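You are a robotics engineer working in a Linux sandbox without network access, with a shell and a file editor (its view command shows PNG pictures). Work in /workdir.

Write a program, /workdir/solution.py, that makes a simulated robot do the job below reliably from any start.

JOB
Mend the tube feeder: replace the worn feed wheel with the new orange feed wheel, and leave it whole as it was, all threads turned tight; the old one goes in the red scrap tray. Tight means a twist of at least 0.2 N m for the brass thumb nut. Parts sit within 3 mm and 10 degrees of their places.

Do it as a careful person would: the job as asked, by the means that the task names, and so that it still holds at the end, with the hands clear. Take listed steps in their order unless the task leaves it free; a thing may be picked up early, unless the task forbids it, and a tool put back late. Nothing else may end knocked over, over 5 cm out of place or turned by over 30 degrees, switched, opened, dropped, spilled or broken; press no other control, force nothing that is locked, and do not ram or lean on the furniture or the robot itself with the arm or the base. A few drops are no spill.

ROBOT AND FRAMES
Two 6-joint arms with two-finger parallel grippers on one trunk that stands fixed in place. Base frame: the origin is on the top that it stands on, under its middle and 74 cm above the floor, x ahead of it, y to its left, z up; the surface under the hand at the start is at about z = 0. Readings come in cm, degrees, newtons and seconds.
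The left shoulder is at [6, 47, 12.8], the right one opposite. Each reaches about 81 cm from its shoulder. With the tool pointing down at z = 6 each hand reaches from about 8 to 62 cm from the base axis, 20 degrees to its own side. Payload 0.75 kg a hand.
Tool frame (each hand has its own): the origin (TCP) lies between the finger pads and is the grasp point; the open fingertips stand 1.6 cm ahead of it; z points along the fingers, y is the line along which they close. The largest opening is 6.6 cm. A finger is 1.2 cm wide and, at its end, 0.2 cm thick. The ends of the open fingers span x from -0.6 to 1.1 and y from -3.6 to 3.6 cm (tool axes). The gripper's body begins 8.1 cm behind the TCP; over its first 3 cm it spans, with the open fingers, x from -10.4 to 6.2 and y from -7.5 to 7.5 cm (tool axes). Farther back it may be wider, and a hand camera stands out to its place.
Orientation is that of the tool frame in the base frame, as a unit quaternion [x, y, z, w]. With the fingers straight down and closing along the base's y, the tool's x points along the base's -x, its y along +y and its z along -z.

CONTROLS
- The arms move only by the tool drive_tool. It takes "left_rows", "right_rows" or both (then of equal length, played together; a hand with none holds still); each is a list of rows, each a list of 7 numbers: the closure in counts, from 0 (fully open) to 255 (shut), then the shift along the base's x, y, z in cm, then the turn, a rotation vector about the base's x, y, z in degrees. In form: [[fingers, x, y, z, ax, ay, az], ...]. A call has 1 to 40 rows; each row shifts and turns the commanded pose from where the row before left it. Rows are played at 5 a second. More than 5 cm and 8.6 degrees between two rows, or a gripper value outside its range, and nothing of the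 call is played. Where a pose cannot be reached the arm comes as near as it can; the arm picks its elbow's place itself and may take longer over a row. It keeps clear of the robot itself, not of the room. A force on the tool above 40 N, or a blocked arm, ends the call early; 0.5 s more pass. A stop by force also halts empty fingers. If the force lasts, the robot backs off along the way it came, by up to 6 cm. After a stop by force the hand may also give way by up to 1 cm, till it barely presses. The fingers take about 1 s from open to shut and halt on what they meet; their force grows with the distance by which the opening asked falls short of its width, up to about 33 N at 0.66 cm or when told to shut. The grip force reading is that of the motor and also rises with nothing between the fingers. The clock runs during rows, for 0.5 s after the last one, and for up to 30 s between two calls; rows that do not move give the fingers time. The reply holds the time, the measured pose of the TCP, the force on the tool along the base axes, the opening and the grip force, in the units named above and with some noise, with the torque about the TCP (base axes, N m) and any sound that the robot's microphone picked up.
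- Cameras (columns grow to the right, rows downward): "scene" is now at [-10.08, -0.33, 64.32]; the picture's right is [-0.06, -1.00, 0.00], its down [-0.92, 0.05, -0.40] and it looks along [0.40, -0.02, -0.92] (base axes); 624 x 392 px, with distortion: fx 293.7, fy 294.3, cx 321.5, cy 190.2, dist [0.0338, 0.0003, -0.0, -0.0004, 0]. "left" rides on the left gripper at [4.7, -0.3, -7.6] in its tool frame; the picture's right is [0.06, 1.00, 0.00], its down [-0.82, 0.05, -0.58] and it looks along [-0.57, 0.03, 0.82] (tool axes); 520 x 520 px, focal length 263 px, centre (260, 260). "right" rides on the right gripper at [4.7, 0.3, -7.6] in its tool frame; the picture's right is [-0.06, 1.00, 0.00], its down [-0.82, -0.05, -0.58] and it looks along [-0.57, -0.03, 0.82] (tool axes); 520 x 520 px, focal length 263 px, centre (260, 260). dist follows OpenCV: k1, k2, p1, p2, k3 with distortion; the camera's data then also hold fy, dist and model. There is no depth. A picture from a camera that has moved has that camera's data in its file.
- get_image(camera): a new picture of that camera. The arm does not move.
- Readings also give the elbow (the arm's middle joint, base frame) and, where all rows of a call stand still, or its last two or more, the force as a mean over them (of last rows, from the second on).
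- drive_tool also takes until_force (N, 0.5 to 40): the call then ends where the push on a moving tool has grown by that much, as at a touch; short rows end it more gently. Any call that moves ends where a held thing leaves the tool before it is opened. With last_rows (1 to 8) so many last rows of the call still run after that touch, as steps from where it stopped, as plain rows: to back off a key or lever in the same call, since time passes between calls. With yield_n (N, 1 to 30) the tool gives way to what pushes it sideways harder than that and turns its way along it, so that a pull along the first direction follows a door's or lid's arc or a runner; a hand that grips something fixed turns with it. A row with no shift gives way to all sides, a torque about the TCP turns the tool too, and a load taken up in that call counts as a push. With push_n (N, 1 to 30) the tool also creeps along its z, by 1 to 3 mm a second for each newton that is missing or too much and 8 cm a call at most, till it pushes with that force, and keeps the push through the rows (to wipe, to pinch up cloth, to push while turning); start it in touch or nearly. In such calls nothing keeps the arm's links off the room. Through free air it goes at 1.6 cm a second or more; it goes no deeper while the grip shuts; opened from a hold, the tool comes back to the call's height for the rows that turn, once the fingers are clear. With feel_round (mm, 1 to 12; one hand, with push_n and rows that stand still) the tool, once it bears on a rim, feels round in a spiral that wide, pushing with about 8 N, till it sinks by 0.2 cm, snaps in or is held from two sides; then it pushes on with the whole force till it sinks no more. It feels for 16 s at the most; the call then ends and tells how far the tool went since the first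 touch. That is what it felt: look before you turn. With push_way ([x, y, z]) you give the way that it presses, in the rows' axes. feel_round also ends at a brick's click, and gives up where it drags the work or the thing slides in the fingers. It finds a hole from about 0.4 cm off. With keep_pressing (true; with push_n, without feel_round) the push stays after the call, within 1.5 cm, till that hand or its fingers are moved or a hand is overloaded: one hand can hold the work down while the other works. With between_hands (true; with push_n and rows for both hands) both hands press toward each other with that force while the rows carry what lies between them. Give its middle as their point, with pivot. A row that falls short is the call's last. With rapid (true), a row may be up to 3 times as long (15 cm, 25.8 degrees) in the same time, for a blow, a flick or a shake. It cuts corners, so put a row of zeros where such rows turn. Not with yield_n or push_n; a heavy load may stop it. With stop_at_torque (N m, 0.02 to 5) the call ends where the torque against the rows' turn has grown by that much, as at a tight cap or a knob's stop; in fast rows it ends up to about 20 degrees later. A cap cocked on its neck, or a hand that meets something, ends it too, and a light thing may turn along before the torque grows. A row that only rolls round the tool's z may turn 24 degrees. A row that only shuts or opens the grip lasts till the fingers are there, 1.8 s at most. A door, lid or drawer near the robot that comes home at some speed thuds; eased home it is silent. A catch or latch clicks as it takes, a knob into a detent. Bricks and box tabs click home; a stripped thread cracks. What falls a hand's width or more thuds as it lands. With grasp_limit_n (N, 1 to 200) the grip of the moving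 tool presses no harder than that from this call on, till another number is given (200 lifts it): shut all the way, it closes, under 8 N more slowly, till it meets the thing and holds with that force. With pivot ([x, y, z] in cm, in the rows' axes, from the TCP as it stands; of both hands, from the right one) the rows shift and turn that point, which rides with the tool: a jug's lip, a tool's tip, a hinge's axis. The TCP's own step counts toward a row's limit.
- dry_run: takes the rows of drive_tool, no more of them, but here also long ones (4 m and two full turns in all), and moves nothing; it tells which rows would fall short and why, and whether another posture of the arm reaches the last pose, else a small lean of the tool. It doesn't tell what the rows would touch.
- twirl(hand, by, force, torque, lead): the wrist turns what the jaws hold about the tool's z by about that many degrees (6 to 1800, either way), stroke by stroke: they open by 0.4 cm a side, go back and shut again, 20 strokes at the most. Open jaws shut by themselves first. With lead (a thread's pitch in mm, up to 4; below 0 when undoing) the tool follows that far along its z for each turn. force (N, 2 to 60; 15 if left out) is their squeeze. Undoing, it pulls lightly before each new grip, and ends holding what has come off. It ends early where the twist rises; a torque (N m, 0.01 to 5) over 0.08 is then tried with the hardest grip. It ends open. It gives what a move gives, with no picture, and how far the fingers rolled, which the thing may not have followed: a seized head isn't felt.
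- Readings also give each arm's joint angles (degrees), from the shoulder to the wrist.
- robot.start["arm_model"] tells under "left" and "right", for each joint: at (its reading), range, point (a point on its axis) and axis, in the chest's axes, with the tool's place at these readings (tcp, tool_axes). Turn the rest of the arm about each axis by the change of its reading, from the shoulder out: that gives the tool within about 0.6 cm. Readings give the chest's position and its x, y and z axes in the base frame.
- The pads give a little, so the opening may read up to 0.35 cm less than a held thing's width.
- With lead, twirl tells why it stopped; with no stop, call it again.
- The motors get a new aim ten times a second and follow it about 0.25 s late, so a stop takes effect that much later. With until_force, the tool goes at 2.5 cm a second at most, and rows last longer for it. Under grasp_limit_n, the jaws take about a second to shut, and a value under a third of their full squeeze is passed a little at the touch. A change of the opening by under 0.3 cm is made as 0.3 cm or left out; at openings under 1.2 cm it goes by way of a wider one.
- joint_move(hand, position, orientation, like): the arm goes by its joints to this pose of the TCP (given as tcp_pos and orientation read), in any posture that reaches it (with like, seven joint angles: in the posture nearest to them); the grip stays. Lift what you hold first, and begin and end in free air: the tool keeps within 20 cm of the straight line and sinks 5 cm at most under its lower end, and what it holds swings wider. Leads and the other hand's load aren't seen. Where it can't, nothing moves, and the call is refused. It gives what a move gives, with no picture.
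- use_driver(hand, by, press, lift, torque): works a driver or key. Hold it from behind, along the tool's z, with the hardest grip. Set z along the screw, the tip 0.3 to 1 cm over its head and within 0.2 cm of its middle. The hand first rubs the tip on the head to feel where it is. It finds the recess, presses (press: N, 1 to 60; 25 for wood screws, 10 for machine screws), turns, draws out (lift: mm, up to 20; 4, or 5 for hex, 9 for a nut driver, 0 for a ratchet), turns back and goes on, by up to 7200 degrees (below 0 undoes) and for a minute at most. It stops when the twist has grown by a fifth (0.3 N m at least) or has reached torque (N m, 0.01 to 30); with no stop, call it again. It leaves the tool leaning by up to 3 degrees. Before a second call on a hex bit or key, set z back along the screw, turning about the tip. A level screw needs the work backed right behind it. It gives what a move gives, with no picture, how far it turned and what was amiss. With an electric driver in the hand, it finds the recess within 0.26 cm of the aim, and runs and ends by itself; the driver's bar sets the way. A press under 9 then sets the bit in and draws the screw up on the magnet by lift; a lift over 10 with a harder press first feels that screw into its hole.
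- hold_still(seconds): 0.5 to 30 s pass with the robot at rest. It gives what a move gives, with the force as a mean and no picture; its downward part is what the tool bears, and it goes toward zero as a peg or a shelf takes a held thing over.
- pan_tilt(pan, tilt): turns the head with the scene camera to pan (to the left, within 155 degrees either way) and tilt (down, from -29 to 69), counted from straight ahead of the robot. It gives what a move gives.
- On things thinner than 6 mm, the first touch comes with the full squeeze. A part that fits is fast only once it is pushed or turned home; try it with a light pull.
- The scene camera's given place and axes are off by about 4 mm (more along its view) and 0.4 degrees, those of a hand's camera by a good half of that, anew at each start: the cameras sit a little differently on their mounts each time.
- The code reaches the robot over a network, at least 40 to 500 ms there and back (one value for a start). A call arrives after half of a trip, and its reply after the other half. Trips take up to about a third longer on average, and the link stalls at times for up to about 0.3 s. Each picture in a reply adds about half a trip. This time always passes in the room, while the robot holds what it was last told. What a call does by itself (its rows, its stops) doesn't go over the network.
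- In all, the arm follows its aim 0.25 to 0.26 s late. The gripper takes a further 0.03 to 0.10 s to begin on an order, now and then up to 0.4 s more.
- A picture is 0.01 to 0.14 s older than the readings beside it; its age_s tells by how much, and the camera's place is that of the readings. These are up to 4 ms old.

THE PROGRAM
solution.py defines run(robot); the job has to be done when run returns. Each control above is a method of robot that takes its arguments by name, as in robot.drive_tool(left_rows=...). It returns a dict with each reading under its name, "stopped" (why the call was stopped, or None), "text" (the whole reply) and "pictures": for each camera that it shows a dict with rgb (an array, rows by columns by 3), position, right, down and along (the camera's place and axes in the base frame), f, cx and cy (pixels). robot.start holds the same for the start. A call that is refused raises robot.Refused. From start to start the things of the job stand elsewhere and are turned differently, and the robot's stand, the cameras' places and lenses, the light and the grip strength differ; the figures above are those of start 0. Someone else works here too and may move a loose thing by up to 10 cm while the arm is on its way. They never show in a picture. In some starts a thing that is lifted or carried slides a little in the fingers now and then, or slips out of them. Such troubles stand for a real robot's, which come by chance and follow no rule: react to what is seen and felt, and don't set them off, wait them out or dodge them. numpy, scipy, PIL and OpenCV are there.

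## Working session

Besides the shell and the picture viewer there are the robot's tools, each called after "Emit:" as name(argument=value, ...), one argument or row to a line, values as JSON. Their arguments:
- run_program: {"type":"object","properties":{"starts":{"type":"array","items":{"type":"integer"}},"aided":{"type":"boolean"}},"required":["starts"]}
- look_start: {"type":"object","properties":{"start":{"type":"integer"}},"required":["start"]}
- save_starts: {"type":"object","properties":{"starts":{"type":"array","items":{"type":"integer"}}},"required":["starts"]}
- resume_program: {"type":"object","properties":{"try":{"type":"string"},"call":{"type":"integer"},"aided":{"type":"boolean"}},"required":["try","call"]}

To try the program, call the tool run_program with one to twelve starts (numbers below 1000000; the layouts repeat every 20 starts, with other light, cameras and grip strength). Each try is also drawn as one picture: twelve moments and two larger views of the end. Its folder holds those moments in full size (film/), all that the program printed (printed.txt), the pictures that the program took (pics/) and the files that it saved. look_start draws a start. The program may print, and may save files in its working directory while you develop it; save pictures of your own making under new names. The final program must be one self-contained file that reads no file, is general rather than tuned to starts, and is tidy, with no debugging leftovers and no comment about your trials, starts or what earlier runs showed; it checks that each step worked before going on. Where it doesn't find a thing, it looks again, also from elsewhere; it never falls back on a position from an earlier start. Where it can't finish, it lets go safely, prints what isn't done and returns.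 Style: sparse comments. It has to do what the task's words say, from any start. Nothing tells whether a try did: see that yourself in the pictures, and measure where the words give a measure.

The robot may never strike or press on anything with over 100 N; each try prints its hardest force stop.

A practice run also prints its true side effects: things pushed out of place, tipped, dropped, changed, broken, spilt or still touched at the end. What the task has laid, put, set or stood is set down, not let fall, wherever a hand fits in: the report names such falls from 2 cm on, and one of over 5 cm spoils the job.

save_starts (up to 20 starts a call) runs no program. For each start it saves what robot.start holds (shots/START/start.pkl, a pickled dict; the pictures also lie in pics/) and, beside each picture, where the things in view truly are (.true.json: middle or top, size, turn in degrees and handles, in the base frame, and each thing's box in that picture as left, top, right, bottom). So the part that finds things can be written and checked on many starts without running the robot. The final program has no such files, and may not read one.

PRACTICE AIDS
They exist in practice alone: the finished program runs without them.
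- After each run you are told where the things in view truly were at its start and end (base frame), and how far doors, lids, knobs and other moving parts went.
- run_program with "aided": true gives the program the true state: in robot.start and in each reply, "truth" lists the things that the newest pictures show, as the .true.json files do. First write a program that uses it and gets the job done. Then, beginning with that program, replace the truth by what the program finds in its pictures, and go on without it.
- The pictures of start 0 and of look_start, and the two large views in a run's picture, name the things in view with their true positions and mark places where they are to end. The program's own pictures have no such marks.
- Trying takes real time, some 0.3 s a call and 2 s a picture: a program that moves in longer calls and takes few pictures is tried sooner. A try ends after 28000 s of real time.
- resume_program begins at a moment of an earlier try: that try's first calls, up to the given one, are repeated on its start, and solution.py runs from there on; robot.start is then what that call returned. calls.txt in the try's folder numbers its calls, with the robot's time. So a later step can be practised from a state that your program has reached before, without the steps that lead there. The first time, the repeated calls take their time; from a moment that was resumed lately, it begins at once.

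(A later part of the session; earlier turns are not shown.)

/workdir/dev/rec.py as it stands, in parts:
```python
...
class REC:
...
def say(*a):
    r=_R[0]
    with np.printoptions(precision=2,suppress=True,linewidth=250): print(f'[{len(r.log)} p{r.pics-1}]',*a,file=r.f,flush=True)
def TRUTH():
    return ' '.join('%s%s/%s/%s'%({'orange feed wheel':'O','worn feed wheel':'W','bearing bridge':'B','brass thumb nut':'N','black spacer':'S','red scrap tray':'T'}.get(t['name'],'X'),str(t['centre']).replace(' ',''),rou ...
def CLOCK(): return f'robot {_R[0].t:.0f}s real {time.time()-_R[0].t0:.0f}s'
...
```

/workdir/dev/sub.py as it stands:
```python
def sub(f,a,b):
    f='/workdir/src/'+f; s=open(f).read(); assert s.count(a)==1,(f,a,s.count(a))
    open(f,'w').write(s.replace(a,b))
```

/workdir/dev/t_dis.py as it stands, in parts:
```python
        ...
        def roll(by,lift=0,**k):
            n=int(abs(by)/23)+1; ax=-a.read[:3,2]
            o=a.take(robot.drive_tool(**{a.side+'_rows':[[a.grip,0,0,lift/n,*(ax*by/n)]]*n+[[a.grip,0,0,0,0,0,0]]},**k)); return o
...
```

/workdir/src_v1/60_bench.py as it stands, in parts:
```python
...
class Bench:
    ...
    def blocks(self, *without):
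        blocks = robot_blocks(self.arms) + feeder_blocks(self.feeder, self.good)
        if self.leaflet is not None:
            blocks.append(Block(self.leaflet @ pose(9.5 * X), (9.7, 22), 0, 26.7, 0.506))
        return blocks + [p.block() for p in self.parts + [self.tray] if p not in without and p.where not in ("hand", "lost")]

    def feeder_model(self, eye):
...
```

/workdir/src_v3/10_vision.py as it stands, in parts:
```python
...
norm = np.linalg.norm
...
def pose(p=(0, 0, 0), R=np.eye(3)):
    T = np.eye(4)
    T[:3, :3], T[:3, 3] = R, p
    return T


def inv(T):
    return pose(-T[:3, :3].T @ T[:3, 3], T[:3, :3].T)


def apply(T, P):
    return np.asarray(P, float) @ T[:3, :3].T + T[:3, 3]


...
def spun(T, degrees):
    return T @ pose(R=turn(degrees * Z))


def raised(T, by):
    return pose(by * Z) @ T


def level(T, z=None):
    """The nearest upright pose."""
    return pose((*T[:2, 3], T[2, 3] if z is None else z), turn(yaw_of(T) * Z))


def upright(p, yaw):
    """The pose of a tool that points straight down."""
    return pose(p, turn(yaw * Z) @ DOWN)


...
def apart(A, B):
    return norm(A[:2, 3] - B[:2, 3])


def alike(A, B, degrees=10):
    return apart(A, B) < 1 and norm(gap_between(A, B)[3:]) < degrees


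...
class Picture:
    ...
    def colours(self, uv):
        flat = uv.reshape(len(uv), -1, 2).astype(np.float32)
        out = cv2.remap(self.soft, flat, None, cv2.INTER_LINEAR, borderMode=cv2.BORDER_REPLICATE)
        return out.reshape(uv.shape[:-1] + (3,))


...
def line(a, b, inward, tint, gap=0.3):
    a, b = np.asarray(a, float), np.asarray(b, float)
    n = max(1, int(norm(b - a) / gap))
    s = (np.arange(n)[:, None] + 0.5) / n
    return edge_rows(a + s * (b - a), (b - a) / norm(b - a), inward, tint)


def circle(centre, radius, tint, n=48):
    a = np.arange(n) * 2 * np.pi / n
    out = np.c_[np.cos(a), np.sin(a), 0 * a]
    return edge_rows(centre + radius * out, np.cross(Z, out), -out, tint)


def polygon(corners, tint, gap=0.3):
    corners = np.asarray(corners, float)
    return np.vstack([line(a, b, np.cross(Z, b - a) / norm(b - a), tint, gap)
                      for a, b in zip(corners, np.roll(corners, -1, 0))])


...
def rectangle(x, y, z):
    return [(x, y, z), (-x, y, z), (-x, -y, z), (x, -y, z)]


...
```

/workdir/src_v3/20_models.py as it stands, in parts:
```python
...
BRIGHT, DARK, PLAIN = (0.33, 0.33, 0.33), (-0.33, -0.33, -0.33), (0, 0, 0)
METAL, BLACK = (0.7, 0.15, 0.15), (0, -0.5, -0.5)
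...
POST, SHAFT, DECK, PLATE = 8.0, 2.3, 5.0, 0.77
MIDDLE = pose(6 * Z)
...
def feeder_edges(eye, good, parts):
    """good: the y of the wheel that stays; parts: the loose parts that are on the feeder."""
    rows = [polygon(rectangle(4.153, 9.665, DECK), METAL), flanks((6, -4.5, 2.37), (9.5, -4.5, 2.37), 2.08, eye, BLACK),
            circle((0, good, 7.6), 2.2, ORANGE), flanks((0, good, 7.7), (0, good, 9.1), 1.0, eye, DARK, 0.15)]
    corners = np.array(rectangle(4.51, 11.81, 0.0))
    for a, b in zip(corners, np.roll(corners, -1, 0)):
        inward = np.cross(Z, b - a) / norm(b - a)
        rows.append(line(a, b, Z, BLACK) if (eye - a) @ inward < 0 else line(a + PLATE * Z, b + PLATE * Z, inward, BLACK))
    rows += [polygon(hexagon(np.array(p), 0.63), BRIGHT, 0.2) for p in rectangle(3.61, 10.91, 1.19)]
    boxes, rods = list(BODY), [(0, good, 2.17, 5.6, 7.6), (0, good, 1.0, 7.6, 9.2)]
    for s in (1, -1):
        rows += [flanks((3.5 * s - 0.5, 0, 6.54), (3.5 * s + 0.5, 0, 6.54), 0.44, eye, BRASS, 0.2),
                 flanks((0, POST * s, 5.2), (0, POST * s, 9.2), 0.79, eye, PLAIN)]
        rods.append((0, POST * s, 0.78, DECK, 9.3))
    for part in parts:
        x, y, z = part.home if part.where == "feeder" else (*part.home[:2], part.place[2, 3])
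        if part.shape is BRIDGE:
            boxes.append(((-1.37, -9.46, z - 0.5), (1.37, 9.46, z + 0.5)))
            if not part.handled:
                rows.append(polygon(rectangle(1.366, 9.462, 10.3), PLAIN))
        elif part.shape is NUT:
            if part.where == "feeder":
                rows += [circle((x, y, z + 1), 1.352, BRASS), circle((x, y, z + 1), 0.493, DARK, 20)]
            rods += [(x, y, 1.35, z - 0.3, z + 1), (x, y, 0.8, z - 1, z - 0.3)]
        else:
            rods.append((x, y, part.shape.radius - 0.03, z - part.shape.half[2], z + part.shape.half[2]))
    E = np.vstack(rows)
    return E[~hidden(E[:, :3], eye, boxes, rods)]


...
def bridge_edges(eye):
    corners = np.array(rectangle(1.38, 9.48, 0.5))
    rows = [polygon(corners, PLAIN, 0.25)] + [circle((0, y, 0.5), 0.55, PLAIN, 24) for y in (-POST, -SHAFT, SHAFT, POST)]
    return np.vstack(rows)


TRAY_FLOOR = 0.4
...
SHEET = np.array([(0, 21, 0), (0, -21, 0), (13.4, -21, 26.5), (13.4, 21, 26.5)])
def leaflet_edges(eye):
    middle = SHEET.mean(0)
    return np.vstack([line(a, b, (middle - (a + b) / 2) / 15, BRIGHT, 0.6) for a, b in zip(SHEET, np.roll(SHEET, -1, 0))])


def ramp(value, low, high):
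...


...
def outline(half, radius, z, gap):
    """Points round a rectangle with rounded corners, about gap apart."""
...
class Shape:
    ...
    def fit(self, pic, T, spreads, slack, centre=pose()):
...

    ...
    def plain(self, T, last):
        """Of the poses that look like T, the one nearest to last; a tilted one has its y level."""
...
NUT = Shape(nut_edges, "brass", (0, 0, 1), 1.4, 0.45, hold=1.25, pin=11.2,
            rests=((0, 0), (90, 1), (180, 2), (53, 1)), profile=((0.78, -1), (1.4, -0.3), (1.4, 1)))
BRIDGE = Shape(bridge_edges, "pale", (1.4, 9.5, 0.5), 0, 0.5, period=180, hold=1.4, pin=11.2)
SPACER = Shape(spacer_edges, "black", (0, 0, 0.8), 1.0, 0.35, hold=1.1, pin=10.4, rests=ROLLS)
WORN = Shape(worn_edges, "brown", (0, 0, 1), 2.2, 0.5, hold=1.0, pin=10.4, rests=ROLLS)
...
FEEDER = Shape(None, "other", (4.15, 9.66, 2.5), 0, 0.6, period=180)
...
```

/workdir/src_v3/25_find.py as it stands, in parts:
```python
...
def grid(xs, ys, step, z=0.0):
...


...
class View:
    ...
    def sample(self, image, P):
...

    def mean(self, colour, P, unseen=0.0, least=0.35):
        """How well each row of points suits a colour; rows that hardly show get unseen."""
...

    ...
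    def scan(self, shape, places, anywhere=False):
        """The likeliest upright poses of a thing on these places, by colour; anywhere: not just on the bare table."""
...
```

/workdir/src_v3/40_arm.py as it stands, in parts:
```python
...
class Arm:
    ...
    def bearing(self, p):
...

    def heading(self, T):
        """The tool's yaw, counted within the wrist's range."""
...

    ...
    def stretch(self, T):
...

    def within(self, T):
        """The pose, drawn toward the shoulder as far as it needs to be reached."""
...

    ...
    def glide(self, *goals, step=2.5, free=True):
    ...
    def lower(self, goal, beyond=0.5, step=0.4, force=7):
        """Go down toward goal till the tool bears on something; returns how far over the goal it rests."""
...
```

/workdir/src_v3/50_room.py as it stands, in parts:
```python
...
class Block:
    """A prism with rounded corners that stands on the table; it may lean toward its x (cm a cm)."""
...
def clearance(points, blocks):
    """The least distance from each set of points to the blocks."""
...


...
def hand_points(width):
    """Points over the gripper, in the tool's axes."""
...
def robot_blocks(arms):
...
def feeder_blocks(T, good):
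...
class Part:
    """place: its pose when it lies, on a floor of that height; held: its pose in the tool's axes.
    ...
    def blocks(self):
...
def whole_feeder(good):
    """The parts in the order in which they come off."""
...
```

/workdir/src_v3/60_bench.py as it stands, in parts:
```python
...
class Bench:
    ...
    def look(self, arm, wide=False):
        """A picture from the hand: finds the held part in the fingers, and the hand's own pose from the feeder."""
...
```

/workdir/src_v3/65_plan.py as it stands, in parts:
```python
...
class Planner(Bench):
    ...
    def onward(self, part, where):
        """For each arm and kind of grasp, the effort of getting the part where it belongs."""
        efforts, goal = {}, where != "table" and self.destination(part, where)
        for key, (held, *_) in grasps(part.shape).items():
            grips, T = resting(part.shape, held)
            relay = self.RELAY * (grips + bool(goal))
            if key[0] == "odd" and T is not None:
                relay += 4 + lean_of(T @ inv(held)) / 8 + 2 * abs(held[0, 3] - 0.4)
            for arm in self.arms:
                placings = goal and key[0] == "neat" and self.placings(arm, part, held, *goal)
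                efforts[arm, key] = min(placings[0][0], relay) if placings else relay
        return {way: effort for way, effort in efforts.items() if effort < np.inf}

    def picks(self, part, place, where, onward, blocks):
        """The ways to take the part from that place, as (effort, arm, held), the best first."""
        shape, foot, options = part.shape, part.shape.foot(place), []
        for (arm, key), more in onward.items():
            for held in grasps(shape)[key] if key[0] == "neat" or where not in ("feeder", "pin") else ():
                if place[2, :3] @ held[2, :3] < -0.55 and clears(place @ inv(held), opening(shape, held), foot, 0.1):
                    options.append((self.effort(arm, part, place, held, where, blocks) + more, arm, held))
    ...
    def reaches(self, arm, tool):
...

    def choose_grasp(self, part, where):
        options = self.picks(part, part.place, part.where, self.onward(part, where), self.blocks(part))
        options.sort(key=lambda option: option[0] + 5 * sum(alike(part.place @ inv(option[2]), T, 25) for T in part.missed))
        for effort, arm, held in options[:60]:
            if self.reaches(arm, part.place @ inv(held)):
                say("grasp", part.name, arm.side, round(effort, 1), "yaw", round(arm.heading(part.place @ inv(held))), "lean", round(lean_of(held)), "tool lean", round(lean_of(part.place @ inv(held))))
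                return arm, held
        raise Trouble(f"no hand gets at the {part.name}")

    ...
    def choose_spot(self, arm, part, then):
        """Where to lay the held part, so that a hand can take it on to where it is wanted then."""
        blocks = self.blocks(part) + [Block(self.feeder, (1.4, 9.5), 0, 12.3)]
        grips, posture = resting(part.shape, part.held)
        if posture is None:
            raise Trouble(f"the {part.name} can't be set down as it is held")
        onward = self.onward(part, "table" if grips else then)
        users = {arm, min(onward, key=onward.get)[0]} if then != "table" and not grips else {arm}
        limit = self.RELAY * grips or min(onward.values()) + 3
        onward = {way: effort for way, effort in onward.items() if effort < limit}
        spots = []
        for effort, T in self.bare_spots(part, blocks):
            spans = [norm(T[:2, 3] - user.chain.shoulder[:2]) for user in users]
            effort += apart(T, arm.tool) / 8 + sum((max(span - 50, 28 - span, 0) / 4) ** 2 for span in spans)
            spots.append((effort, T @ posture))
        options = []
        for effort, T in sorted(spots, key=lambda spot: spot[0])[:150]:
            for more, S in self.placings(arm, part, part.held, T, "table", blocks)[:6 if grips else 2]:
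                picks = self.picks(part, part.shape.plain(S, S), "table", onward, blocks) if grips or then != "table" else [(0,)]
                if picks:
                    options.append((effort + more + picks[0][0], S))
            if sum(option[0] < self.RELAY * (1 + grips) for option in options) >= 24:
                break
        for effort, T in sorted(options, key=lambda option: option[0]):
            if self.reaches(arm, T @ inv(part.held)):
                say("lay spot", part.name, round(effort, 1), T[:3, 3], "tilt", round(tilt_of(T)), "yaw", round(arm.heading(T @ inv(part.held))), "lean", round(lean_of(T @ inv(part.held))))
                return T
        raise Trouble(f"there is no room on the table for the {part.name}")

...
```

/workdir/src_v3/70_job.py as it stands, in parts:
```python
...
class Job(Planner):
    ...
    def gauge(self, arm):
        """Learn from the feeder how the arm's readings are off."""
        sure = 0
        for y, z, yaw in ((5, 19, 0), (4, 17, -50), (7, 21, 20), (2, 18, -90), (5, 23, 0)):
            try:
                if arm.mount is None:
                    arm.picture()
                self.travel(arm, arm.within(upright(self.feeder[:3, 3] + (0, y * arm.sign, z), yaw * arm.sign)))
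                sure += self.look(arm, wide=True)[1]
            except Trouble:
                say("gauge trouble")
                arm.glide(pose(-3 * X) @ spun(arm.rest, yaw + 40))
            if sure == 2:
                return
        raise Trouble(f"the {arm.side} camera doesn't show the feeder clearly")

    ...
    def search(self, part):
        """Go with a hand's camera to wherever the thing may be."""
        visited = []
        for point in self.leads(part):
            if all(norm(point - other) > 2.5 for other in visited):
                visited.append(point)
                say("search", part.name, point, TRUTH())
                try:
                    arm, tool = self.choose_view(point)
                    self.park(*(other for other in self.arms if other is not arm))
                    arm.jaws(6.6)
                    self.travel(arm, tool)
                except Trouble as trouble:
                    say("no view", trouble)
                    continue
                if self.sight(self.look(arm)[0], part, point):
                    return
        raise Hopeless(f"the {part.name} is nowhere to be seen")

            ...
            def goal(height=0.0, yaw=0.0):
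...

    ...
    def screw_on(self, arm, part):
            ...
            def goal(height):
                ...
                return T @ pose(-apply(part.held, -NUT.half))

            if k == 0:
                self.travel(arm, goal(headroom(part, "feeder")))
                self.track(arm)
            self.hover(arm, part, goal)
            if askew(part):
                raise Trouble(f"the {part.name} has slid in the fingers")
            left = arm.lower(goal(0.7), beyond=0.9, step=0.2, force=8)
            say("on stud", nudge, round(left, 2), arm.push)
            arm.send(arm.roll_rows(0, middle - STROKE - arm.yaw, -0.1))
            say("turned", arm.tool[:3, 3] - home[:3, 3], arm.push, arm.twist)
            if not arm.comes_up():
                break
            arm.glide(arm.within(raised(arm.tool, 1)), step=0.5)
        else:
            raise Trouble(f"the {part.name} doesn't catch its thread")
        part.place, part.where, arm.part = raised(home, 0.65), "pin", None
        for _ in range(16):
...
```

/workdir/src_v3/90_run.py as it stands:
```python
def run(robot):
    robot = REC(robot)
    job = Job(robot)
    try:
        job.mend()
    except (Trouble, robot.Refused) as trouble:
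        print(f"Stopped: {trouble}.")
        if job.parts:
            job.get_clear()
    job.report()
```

View /workdir/runs/021_start60/film.png

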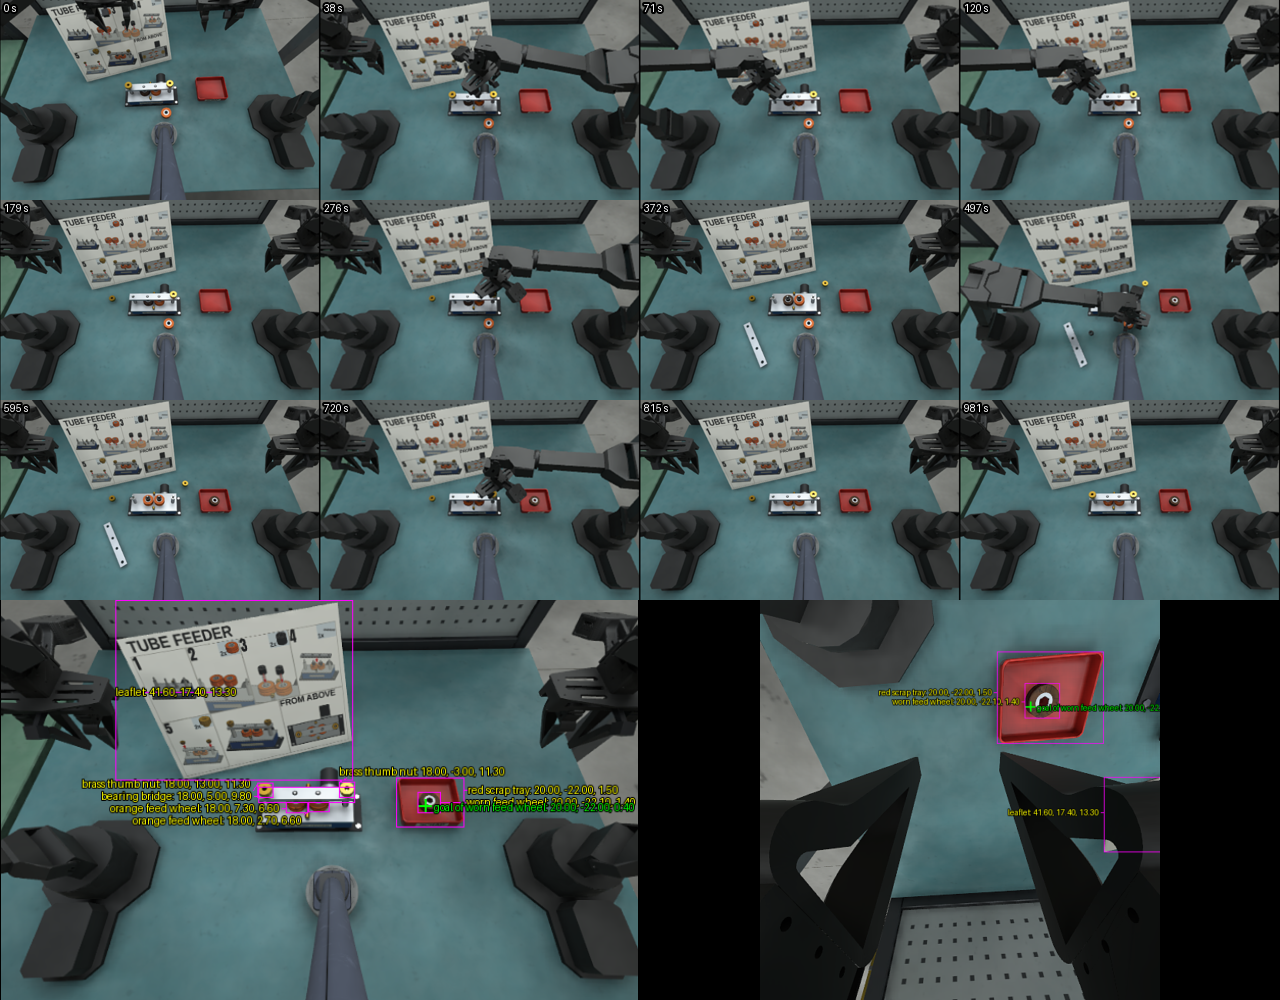

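```bash
cd /workdir && cat > dev/final.py <<'EOF'
import ast, glob, re, sys
text = ''.join(open(f).read() for f in sorted(glob.glob('/workdir/src/[0-9]*.py')))
tree = ast.parse(text)
drop = set()
for node in ast.walk(tree):
    if isinstance(node, ast.Expr) and isinstance(node.value, ast.Call) and getattr(node.value.func, 'id', '') == 'say':
        drop |= set(range(node.lineno, node.end_lineno + 1))
lines = [l for i, l in enumerate(text.split('\n'), 1) if i not in drop and 'REC(robot)' not in l]
out = '\n'.join(lines)
tree = ast.parse(out)
assert not re.search(r'say\(|TRUTH|CLOCK|REC\(|truth', out)
names = [n for n in ast.walk(tree) if isinstance(n, ast.Name)]
loaded = {n.id for n in names if isinstance(n.ctx, ast.Load)}
attrs = {n.attr for n in ast.walk(tree) if isinstance(n, ast.Attribute) and isinstance(n.ctx, ast.Load)}
for node in ast.walk(tree):
    if isinstance(node, (ast.FunctionDef, ast.ClassDef)) and node.name not in loaded | attrs | {'run', '__init__'}:
        print('unused def', node.name)
    if isinstance(node, ast.FunctionDef):
        inner = [n for n in ast.walk(node) if isinstance(n, ast.Name)]
        used = {n.id for n in inner if isinstance(n.ctx, ast.Load)}
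        for name in {n.id for n in inner if isinstance(n.ctx, ast.Store)} | {a.arg for a in node.args.args}:
            if name not in used and name not in ('_', 'self'):
                print('unused local', node.name, name)
    if isinstance(node, ast.ExceptHandler) and node.name and not any(isinstance(n, ast.Name) and n.id == node.name for n in ast.walk(node)):
        print('unused exc', node.lineno)
    if isinstance(node, (ast.Import, ast.ImportFrom)):
        for a in node.names:
            if (a.asname or a.name) not in loaded:
                print('unused import', a.name)
    if isinstance(node, ast.Attribute) and isinstance(node.ctx, ast.Store) and node.attr not in attrs:
        print('unused attr', node.attr)
for node in tree.body:
    if isinstance(node, ast.Assign):
        for n in ast.walk(node):
            if isinstance(n, ast.Name) and isinstance(n.ctx, ast.Store) and n.id not in loaded:
                print('unused global', n.id)
print(len(lines), 'lines; over 120:', sum(len(l) > 120 for l in lines), 'over 130:', sum(len(l) > 130 for l in lines), 'longest', max(map(len, lines)))
open(sys.argv[1], 'w').write(out)
EOF
python3 dev/final.py /tmp/final.py; awk 'length>120 {print FILENAME":"FNR": "$0}' src/*.py | grep -v "say(" ; python3 -c "import pyflakes" ; grep -n "#" /tmp/final.py
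```

```text
unused local bridge_edges eye
unused local tray_edges eye
unused local leaflet_edges eye
unused local choose_grasp effort
unused local screw_on left
unused exc 1632
1881 lines; over 120: 35 over 130: 7 longest 176
src/10_vision.py:206:     grid = uv[:, None, None] + s[:, None, None] * n[:, None, None] + np.array([-1.2, 0, 1.2])[:, None] * t[:, None, None]
src/20_models.py:10: FINGER_HULLS = ([(0.91, 0, 1.66), (-0.1, 0, 1.58), (-2.8, 0.7, -5.8), (-2.2, 0.6, -6.6), (2.1, 0.8, -4.0), (2.1, 3.0, -4.6), (-2.5, 3, -6)],
src/20_models.py:11:                 [(2.15, 0.7, -3.7), (2.15, 3.9, -3.7), (2.6, 0.7, -4.6), (2.6, 3.9, -4.6), (-2.8, 0.7, -6.0), (-2.8, 6, -6.0), (-2.8, 0.7, -7), (1.5, 0.7, -7), (1.5, 6, -6.5)])
src/20_models.py:55:         rows.append(line(a, b, Z, BLACK) if (eye - a) @ inward < 0 else line(a + PLATE * Z, b + PLATE * Z, inward, BLACK))
src/20_models.py:134:     rows = [polygon(corners, PLAIN, 0.25)] + [circle((0, y, 0.5), 0.55, PLAIN, 24) for y in (-POST, -SHAFT, SHAFT, POST)]
src/20_models.py:153:     return np.vstack([line(a, b, (middle - (a + b) / 2) / 15, BRIGHT, 0.6) for a, b in zip(SHEET, np.roll(SHEET, -1, 0))])
src/20_models.py:165:     "brown": lambda r, y, l: ramp(r, 0.2, 0.35) * ramp(y, 0.03, 0.12) * ramp(y - r, 0.1, -0.05) * ramp(r + l, 0.35, 0.1),
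src/20_models.py:168:     "black": lambda r, y, l: ramp(l, -0.25, -0.55) * ramp(r, 0.05, 0.13) * ramp(r, 0.55, 0.4) * ramp(abs(y), 0.25, 0.15),
src/25_find.py:97:             score = self.mean(shape.colour, apply(fit.pose, shape.face)) * self.mean("table", apply(fit.pose, shape.ring), 0.5)
src/25_find.py:102:                 best, found = score * fit.share, fit._replace(pose=shape.plain(level(fit.pose), T if last is None else last))
src/25_find.py:139:         outside = np.array([(-1.5, y, 0) for y in np.linspace(-20, 20, 9)] + [(1, y, 2) for y in (-22.5, -22.5, 22.5, 22.5)])
src/50_room.py:59:         sizes += [(3.5 * s, 0, (0.6, 0.45), 0, 7.0), (0, POST * s, (0, 0), 0.8, 11.2), (0, SHAFT * s, (0, 0), 0.5, 10.4)]
src/50_room.py:87:             walls = [wall for s in (1, -1) for wall in ((5.35 * s, 0, (0.15, 6.5), 0, 3), (0, 6.35 * s, (5.5, 0.15), 0, 3))]
src/50_room.py:88:             return [Block(self.place @ pose((x, y, 0)), *size) for x, y, *size in [(0, 0, (5.5, 6.5), 0, TRAY_FLOOR)] + walls]
src/50_room.py:96:             Part("bridge", BRIDGE, (0, 0, 9.8)), Part("spacer", SPACER, (0, -good, 8.4)), Part("worn wheel", WORN, (0, -good, 6.6))]
src/60_bench.py:25:         return [p for p in self.parts + [self.tray] if p not in without and p.where not in ("hand", "lost") and p.place is not None]
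src/60_bench.py:29:         return blocks + ([] if self.leaflet is None else [Block(self.leaflet @ pose(9.5 * X), (9.7, 22), 0, 26.7, 0.506)])
src/60_bench.py:50:         starts = [spun(level(T, 0), flip) for T in view.scan(FEEDER, grid((5, 45), (-25, 25), 0.7)) for flip in (0, 180)]
src/60_bench.py:51:         fits = [view.fit(lambda eye: feeder_edges(eye, good, whole_feeder(good)), T, (1.5, 1.5, 0.6, 0.5, 0.5, 5), MIDDLE)
src/60_bench.py:60:         rim = np.array([(near * 2.2 * np.cos(a), 2.2 * np.sin(a), z) for a in np.linspace(-0.6, 0.6, 5) for z in (6.2, 6.7, 7.2)])
src/60_bench.py:61:         orange = [view.sample(view.tones[0] + view.tones[2], apply(self.feeder, rim + y * Y))[0].mean() for y in (-SHAFT, SHAFT)]
src/60_bench.py:104:         sure = fit.count > 40 and fit.share > (0.6 if fit.count < 120 else 0.5) and (wide or norm(gap[:3]) < 1 and norm(gap[3:]) < 3)
src/60_bench.py:175:             tops += [(self.feeder, 1.4, 9.5, 10.3) for part in self.parts if part.shape is BRIDGE and part.where == "feeder"]
src/60_bench.py:194:         found = [(merit - 0.08 * sum(apart(T, other) < 2 for other in part.doubts), T, floor) for merit, T, floor in found]
src/65_plan.py:134:         options.sort(key=lambda option: option[0] + 5 * sum(alike(part.place @ inv(option[2]), T, 25) for T in part.missed))
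src/65_plan.py:156:             cramped = 0.6 * np.maximum(5.5 - room, 0) + 0.3 * np.maximum(10 - clearance(rim, robot_blocks(self.arms)), 0)
src/65_plan.py:180:                 picks = self.picks(part, part.shape.plain(S, S), "table", onward, blocks) if grips or then != "table" else [(0,)]
src/65_plan.py:201:                     if twist < 150 and ray[2] > 0.85 * norm(ray) and clearance(apply(tool, hand_points(6.6)), blocks) > 2:
src/65_plan.py:203:                         options.append((norm(ray) + 6 * hidden_by + (twist / 80) ** 2 + arm.stretch(tool) / 10, arm, tool))
src/65_plan.py:210:         """Go to goal along the first way that keeps clear of everything; out of a corner, first back the way it came."""
src/70_job.py:50:         steps = [(part, "table") for part in upper] + [(worn, "tray")] + [(part, "feeder") for part in [new] + upper[::-1]]
src/70_job.py:126:             yield level(part.place, DECK if clearance(part.place[None, :3, 3] * (1, 1, 0), feeder_blocks(self.feeder, self.good)) < 0 else 1)[:3, 3]
src/70_job.py:127:         yield from apply(self.feeder, [(3, 6, 6), (3, -6, 6), (-3, 6, 6), (-3, -6, 6), (9, 6, 1), (9, -11, 1), (0, 16, 1), (0, -16, 1)])
src/70_job.py:188:         arm.glide(raised(part.place, max(height - part.place[2, 3] + before[2, 3], 1.5)) @ inv(held) if part.shape is not NUT
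src/70_job.py:243:         ground = apply(level(place, 0), np.vstack([outline(part.shape.half, part.shape.radius + r, 0, 0.7) for r in (0, 1, 2)]))
88:# ---------------------------------------------------------------- pictures and edge fitting
297:# ---------------------------------------------------------------- shapes (cm)
335:# The feeder's frame: origin on the table under its middle, y along the bridge, the motor toward +x.
441:# The leaflet's frame: origin in the middle of its lower edge, y along that edge; it leans toward +x.
454:# How well a pixel suits a thing, from its log colour against the table's: redder, yellower, lighter.
541:# ---------------------------------------------------------------- finding things on the table
687:# ---------------------------------------------------------------- arm geometry
724:# ---------------------------------------------------------------- one arm
967:# ---------------------------------------------------------------- room to move
1063:# ---------------------------------------------------------------- what is where
1259:# ---------------------------------------------------------------- choosing grasps, spots and ways
1490:# ---------------------------------------------------------------- the job
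1598:    # ------------------------------------------------------------ searching
1638:    # ------------------------------------------------------------ taking
1689:    # ------------------------------------------------------------ puttingTraceback (most recent call last):
  File "<string>", line 1, in <module>
    import pyflakes
ModuleNotFoundError: No module named 'pyflakes'
```

```bash
cd /workdir && cat > /tmp/e2.py <<'EOF'
exec(open('/workdir/dev/sub.py').read())
f='10_vision.py'
sub(f,'''    grid = uv[:, None, None] + s[:, None, None] * n[:, None, None] + np.array([-1.2, 0, 1.2])[:, None] * t[:, None, None]
    colour = pic.colours(grid).mean(2)
''','''    across, along = s[:, None, None] * n[:, None, None], np.array([-1.2, 0, 1.2])[:, None] * t[:, None, None]
    colour = pic.colours(uv[:, None, None] + across + along).mean(2)
''')
f='20_models.py'
sub(f,'''FINGER_HULLS = ([(0.91, 0, 1.66), (-0.1, 0, 1.58), (-2.8, 0.7, -5.8), (-2.2, 0.6, -6.6), (2.1, 0.8, -4.0), (2.1, 3.0, -4.6), (-2.5, 3, -6)],
                [(2.15, 0.7, -3.7), (2.15, 3.9, -3.7), (2.6, 0.7, -4.6), (2.6, 3.9, -4.6), (-2.8, 0.7, -6.0), (-2.8, 6, -6.0), (-2.8, 0.7, -7), (1.5, 0.7, -7), (1.5, 6, -6.5)])
''','''FINGER_HULLS = ([(0.91, 0, 1.66), (-0.1, 0, 1.58), (-2.8, 0.7, -5.8), (-2.2, 0.6, -6.6), (2.1, 0.8, -4.0),
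                 (2.1, 3.0, -4.6), (-2.5, 3, -6)],
                [(2.15, 0.7, -3.7), (2.15, 3.9, -3.7), (2.6, 0.7, -4.6), (2.6, 3.9, -4.6), (-2.8, 0.7, -6.0),
                 (-2.8, 6, -6.0), (-2.8, 0.7, -7), (1.5, 0.7, -7), (1.5, 6, -6.5)])
''')
sub(f,'''        rows.append(line(a, b, Z, BLACK) if (eye - a) @ inward < 0 else line(a + PLATE * Z, b + PLATE * Z, inward, BLACK))
''','''        facing = (eye - a) @ inward < 0
        rows.append(line(a, b, Z, BLACK) if facing else line(a + PLATE * Z, b + PLATE * Z, inward, BLACK))
''')
sub(f,'''    corners = np.array(rectangle(1.38, 9.48, 0.5))
    rows = [polygon(corners, PLAIN, 0.25)] + [circle((0, y, 0.5), 0.55, PLAIN, 24) for y in (-POST, -SHAFT, SHAFT, POST)]
    return np.vstack(rows)
''','''    holes = [circle((0, y, 0.5), 0.55, PLAIN, 24) for y in (-POST, -SHAFT, SHAFT, POST)]
    return np.vstack([polygon(rectangle(1.38, 9.48, 0.5), PLAIN, 0.25)] + holes)
''')
sub(f,'''    middle = SHEET.mean(0)
    return np.vstack([line(a, b, (middle - (a + b) / 2) / 15, BRIGHT, 0.6) for a, b in zip(SHEET, np.roll(SHEET, -1, 0))])
''','''    middle, sides = SHEET.mean(0), zip(SHEET, np.roll(SHEET, -1, 0))
    return np.vstack([line(a, b, (middle - (a + b) / 2) / 15, BRIGHT, 0.6) for a, b in sides])
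''')
sub(f,'''    "brown": lambda r, y, l: ramp(r, 0.2, 0.35) * ramp(y, 0.03, 0.12) * ramp(y - r, 0.1, -0.05) * ramp(r + l, 0.35, 0.1),
''','''    "brown": lambda r, y, l: (ramp(r, 0.2, 0.35) * ramp(y, 0.03, 0.12)
                              * ramp(y - r, 0.1, -0.05) * ramp(r + l, 0.35, 0.1)),
''')
sub(f,'''    "black": lambda r, y, l: ramp(l, -0.25, -0.55) * ramp(r, 0.05, 0.13) * ramp(r, 0.55, 0.4) * ramp(abs(y), 0.25, 0.15),
''','''    "black": lambda r, y, l: (ramp(l, -0.25, -0.55) * ramp(r, 0.05, 0.13)
                              * ramp(r, 0.55, 0.4) * ramp(abs(y), 0.25, 0.15)),
''')
f='25_find.py'
sub(f,'''            score = self.mean(shape.colour, apply(fit.pose, shape.face)) * self.mean("table", apply(fit.pose, shape.ring), 0.5)
''','''            face, ring = apply(fit.pose, shape.face), apply(fit.pose, shape.ring)
            score = self.mean(shape.colour, face) * self.mean("table", ring, 0.5)
''')
sub(f,'''                best, found = score * fit.share, fit._replace(pose=shape.plain(level(fit.pose), T if last is None else last))
''','''                best = score * fit.share
                found = fit._replace(pose=shape.plain(level(fit.pose), T if last is None else last))
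''')
sub(f,'''        outside = np.array([(-1.5, y, 0) for y in np.linspace(-20, 20, 9)] + [(1, y, 2) for y in (-22.5, -22.5, 22.5, 22.5)])
''','''        outside = np.array([(-1.5, y, 0) for y in np.linspace(-20, 20, 9)] + 2 * [(1, -22.5, 2), (1, 22.5, 2)])
''')
f='50_room.py'
sub(f,'''        sizes += [(3.5 * s, 0, (0.6, 0.45), 0, 7.0), (0, POST * s, (0, 0), 0.8, 11.2), (0, SHAFT * s, (0, 0), 0.5, 10.4)]
''','''        sizes += [(3.5 * s, 0, (0.6, 0.45), 0, 7.0), (0, POST * s, (0, 0), 0.8, 11.2),
                  (0, SHAFT * s, (0, 0), 0.5, 10.4)]
''')
sub(f,'''            walls = [wall for s in (1, -1) for wall in ((5.35 * s, 0, (0.15, 6.5), 0, 3), (0, 6.35 * s, (5.5, 0.15), 0, 3))]
            return [Block(self.place @ pose((x, y, 0)), *size) for x, y, *size in [(0, 0, (5.5, 6.5), 0, TRAY_FLOOR)] + walls]
''','''            sizes = [(0, 0, (5.5, 6.5), 0, TRAY_FLOOR)]
            for s in (1, -1):
                sizes += [(5.35 * s, 0, (0.15, 6.5), 0, 3), (0, 6.35 * s, (5.5, 0.15), 0, 3)]
            return [Block(self.place @ pose((x, y, 0)), *size) for x, y, *size in sizes]
''')
sub(f,'''            Part("bridge", BRIDGE, (0, 0, 9.8)), Part("spacer", SPACER, (0, -good, 8.4)), Part("worn wheel", WORN, (0, -good, 6.6))]
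''','''            Part("bridge", BRIDGE, (0, 0, 9.8)), Part("spacer", SPACER, (0, -good, 8.4)),
            Part("worn wheel", WORN, (0, -good, 6.6))]
''')
f='60_bench.py'
sub(f,'''        return [p for p in self.parts + [self.tray] if p not in without and p.where not in ("hand", "lost") and p.place is not None]
''','''        return [part for part in self.parts + [self.tray]
                if part not in without and part.where not in ("hand", "lost") and part.place is not None]
''')
sub(f,'''        return blocks + ([] if self.leaflet is None else [Block(self.leaflet @ pose(9.5 * X), (9.7, 22), 0, 26.7, 0.506)])
''','''        if self.leaflet is not None:
            blocks.append(Block(self.leaflet @ pose(9.5 * X), (9.7, 22), 0, 26.7, 0.506))
        return blocks
''')
sub(f,'''        starts = [spun(level(T, 0), flip) for T in view.scan(FEEDER, grid((5, 45), (-25, 25), 0.7)) for flip in (0, 180)]
        fits = [view.fit(lambda eye: feeder_edges(eye, good, whole_feeder(good)), T, (1.5, 1.5, 0.6, 0.5, 0.5, 5), MIDDLE)
                for T in starts for good in (-SHAFT, SHAFT)]
''','''        found, slack = view.scan(FEEDER, grid((5, 45), (-25, 25), 0.7)), (1.5, 1.5, 0.6, 0.5, 0.5, 5)
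        fits = [view.fit(lambda eye: feeder_edges(eye, good, whole_feeder(good)), spun(level(T, 0), yaw), slack, MIDDLE)
                for T, yaw, good in product(found, (0, 180), (-SHAFT, SHAFT))]
''')
sub(f,'''        rim = np.array([(near * 2.2 * np.cos(a), 2.2 * np.sin(a), z) for a in np.linspace(-0.6, 0.6, 5) for z in (6.2, 6.7, 7.2)])
        orange = [view.sample(view.tones[0] + view.tones[2], apply(self.feeder, rim + y * Y))[0].mean() for y in (-SHAFT, SHAFT)]
''','''        rim = np.array([(near * 2.2 * np.cos(a), 2.2 * np.sin(a), z)
                        for a in np.linspace(-0.6, 0.6, 5) for z in (6.2, 6.7, 7.2)])
        redness = view.tones[0] + view.tones[2]
        orange = [view.sample(redness, apply(self.feeder, rim + y * Y))[0].mean() for y in (-SHAFT, SHAFT)]
''')
sub(f,'''        sure = fit.count > 40 and fit.share > (0.6 if fit.count < 120 else 0.5) and (wide or norm(gap[:3]) < 1 and norm(gap[3:]) < 3)
''','''        likely = wide or norm(gap[:3]) < 1 and norm(gap[3:]) < 3
        sure = likely and fit.count > 40 and fit.share > (0.6 if fit.count < 120 else 0.5)
''')
sub(f,'''            tops += [(self.feeder, 1.4, 9.5, 10.3) for part in self.parts if part.shape is BRIDGE and part.where == "feeder"]
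''','''            if any(part.shape is BRIDGE and part.where == "feeder" for part in self.parts):
                tops.append((self.feeder, 1.4, 9.5, 10.3))
''')
sub(f,'''        found = [(merit - 0.08 * sum(apart(T, other) < 2 for other in part.doubts), T, floor) for merit, T, floor in found]
''','''        found = [(merit - 0.08 * sum(apart(T, S) < 2 for S in part.doubts), T, floor) for merit, T, floor in found]
''')
f='65_plan.py'
sub(f,'''        options.sort(key=lambda option: option[0] + 5 * sum(alike(part.place @ inv(option[2]), T, 25) for T in part.missed))
        for effort, arm, held in options[:60]:
''','''        options = [(effort + 5 * sum(alike(part.place @ inv(held), T, 25) for T in part.missed), arm, held)
                   for effort, arm, held in options]
        for _, arm, held in sorted(options, key=lambda option: option[0])[:60]:
''')
sub(f,'''say("grasp", part.name, arm.side, round(effort, 1),''','''say("grasp", part.name, arm.side, round(_, 1),''')
sub(f,'''            cramped = 0.6 * np.maximum(5.5 - room, 0) + 0.3 * np.maximum(10 - clearance(rim, robot_blocks(self.arms)), 0)
            cramped += 100 * np.maximum(0.98 - bare, 0)
''','''            cramped = 0.6 * np.maximum(5.5 - room, 0) + 100 * np.maximum(0.98 - bare, 0)
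            cramped += 0.3 * np.maximum(10 - clearance(rim, robot_blocks(self.arms)), 0)
''')
sub(f,'''                picks = self.picks(part, part.shape.plain(S, S), "table", onward, blocks) if grips or then != "table" else [(0,)]
                if picks:
                    options.append((effort + more + picks[0][0], S))
''','''                if not grips and then == "table":
                    options.append((effort + more, S))
                elif picks := self.picks(part, part.shape.plain(S, S), "table", onward, blocks):
                    options.append((effort + more + picks[0][0], S))
''')
sub(f,'''        for effort, T in sorted(options, key=lambda option: option[0]):
            if self.reaches(arm, T @ inv(part.held)):
                say("lay spot", part.name, round(effort, 1),''','''        for _, T in sorted(options, key=lambda option: option[0]):
            if self.reaches(arm, T @ inv(part.held)):
                say("lay spot", part.name, round(_, 1),''')
sub(f,'''        for arm in self.arms:
            for yaw in range(0, 360, 30):
                for height in (9, 13, 17):
                    tool = arm.within(upright(point + height * Z, yaw) @ pose(0.4 * height * X))
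                    eye = (tool @ arm.mount)[:3, 3]
                    ray = apply(inv(tool @ arm.mount), point)
                    twist = abs(arm.heading(tool) - arm.bearing(tool[:3, 3]))
                    if twist < 150 and ray[2] > 0.85 * norm(ray) and clearance(apply(tool, hand_points(6.6)), blocks) > 2:
                        hidden_by = max(1 - clearance(np.linspace(point + 2 * Z, eye, 20), blocks), 0)
                        options.append((norm(ray) + 6 * hidden_by + (twist / 80) ** 2 + arm.stretch(tool) / 10, arm, tool))
''','''        for arm, yaw, height in product(self.arms, range(0, 360, 30), (9, 13, 17)):
            tool = arm.within(upright(point + height * Z, yaw) @ pose(0.4 * height * X))
            eye = (tool @ arm.mount)[:3, 3]
            ray = apply(inv(tool @ arm.mount), point)
            twist = abs(arm.heading(tool) - arm.bearing(tool[:3, 3]))
            if twist < 150 and ray[2] > 0.85 * norm(ray) and clearance(apply(tool, hand_points(6.6)), blocks) > 2:
                hidden_by = max(1 - clearance(np.linspace(point + 2 * Z, eye, 20), blocks), 0)
                options.append((norm(ray) + 6 * hidden_by + (twist / 80) ** 2 + arm.stretch(tool) / 10, arm, tool))
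''')
sub(f,'''"""Go to goal along the first way that keeps clear of everything; out of a corner, first back the way it came."""''',
'''"""Go to goal along the first way that is clear of everything; out of a corner, first back the way it came."""''')
f='70_job.py'
sub(f,'''        steps = [(part, "table") for part in upper] + [(worn, "tray")] + [(part, "feeder") for part in [new] + upper[::-1]]
        for part, where in steps:
''','''        off = [(part, "table") for part in upper] + [(worn, "tray")]
        on = [(part, "feeder") for part in [new] + upper[::-1]]
        for part, where in off + on:
''')
sub(f,'''            yield level(part.place, DECK if clearance(part.place[None, :3, 3] * (1, 1, 0), feeder_blocks(self.feeder, self.good)) < 0 else 1)[:3, 3]
        yield from apply(self.feeder, [(3, 6, 6), (3, -6, 6), (-3, 6, 6), (-3, -6, 6), (9, 6, 1), (9, -11, 1), (0, 16, 1), (0, -16, 1)])
''','''            on_feeder = clearance(part.place[None, :3, 3] * (1, 1, 0), feeder_blocks(self.feeder, self.good)) < 0
            yield level(part.place, DECK if on_feeder else 1)[:3, 3]
        yield from apply(self.feeder, [(3, 6, 6), (3, -6, 6), (-3, 6, 6), (-3, -6, 6),
                                       (9, 6, 1), (9, -11, 1), (0, 16, 1), (0, -16, 1)])
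''')
sub(f,'''        arm.glide(raised(part.place, max(height - part.place[2, 3] + before[2, 3], 1.5)) @ inv(held) if part.shape is not NUT
                  else arm.within(raised(arm.tool, height - 0.7)), step=0.6, free=False)
''','''        if part.shape is NUT:
            lifted = arm.within(raised(arm.tool, height - 0.7))
        else:
            lifted = raised(part.place, max(height - part.place[2, 3] + before[2, 3], 1.5)) @ inv(held)
        arm.glide(lifted, step=0.6, free=False)
''')
sub(f,'''        ground = apply(level(place, 0), np.vstack([outline(part.shape.half, part.shape.radius + r, 0, 0.7) for r in (0, 1, 2)]))
        bare = self.look(arm)[0].mean("table", ground, 1.0, 0.15)
''','''        ground = np.vstack([outline(part.shape.half, part.shape.radius + r, 0, 0.7) for r in (0, 1, 2)])
        bare = self.look(arm)[0].mean("table", apply(level(place, 0), ground), 1.0, 0.15)
''')
sub(f,'''                except Trouble as trouble:
                    say("no view", trouble)
''','''                except Trouble:
                    say("no view", traceback.format_exc().split("\\n")[-2])
''')
sub(f,'''            left = arm.lower(goal(0.7), beyond=0.9, step=0.2, force=8)
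            say("on stud", nudge, round(left, 2), arm.push)
''','''            arm.lower(goal(0.7), beyond=0.9, step=0.2, force=8)
            say("on stud", nudge, round(arm.tool[2, 3] - goal(0.7)[2, 3], 2), arm.push)
''')
f='90_run.py'
sub(f,'''    except (Trouble, robot.Refused) as trouble:
        print(f"Stopped: {trouble}.")
''','''    except Exception as trouble:
        print(f"Stopped: {trouble}.")
        say(traceback.format_exc())
''')
EOF
python3 /tmp/e2.py && python3 dev/final.py /tmp/final.py; awk 'length>120 {print FILENAME":"FNR": "$0}' /tmp/final.py; ./build.sh dev/rec.py
```

```text
unused local bridge_edges eye
unused local tray_edges eye
unused local leaflet_edges eye
1904 lines; over 120: 0 over 130: 0 longest 120
```

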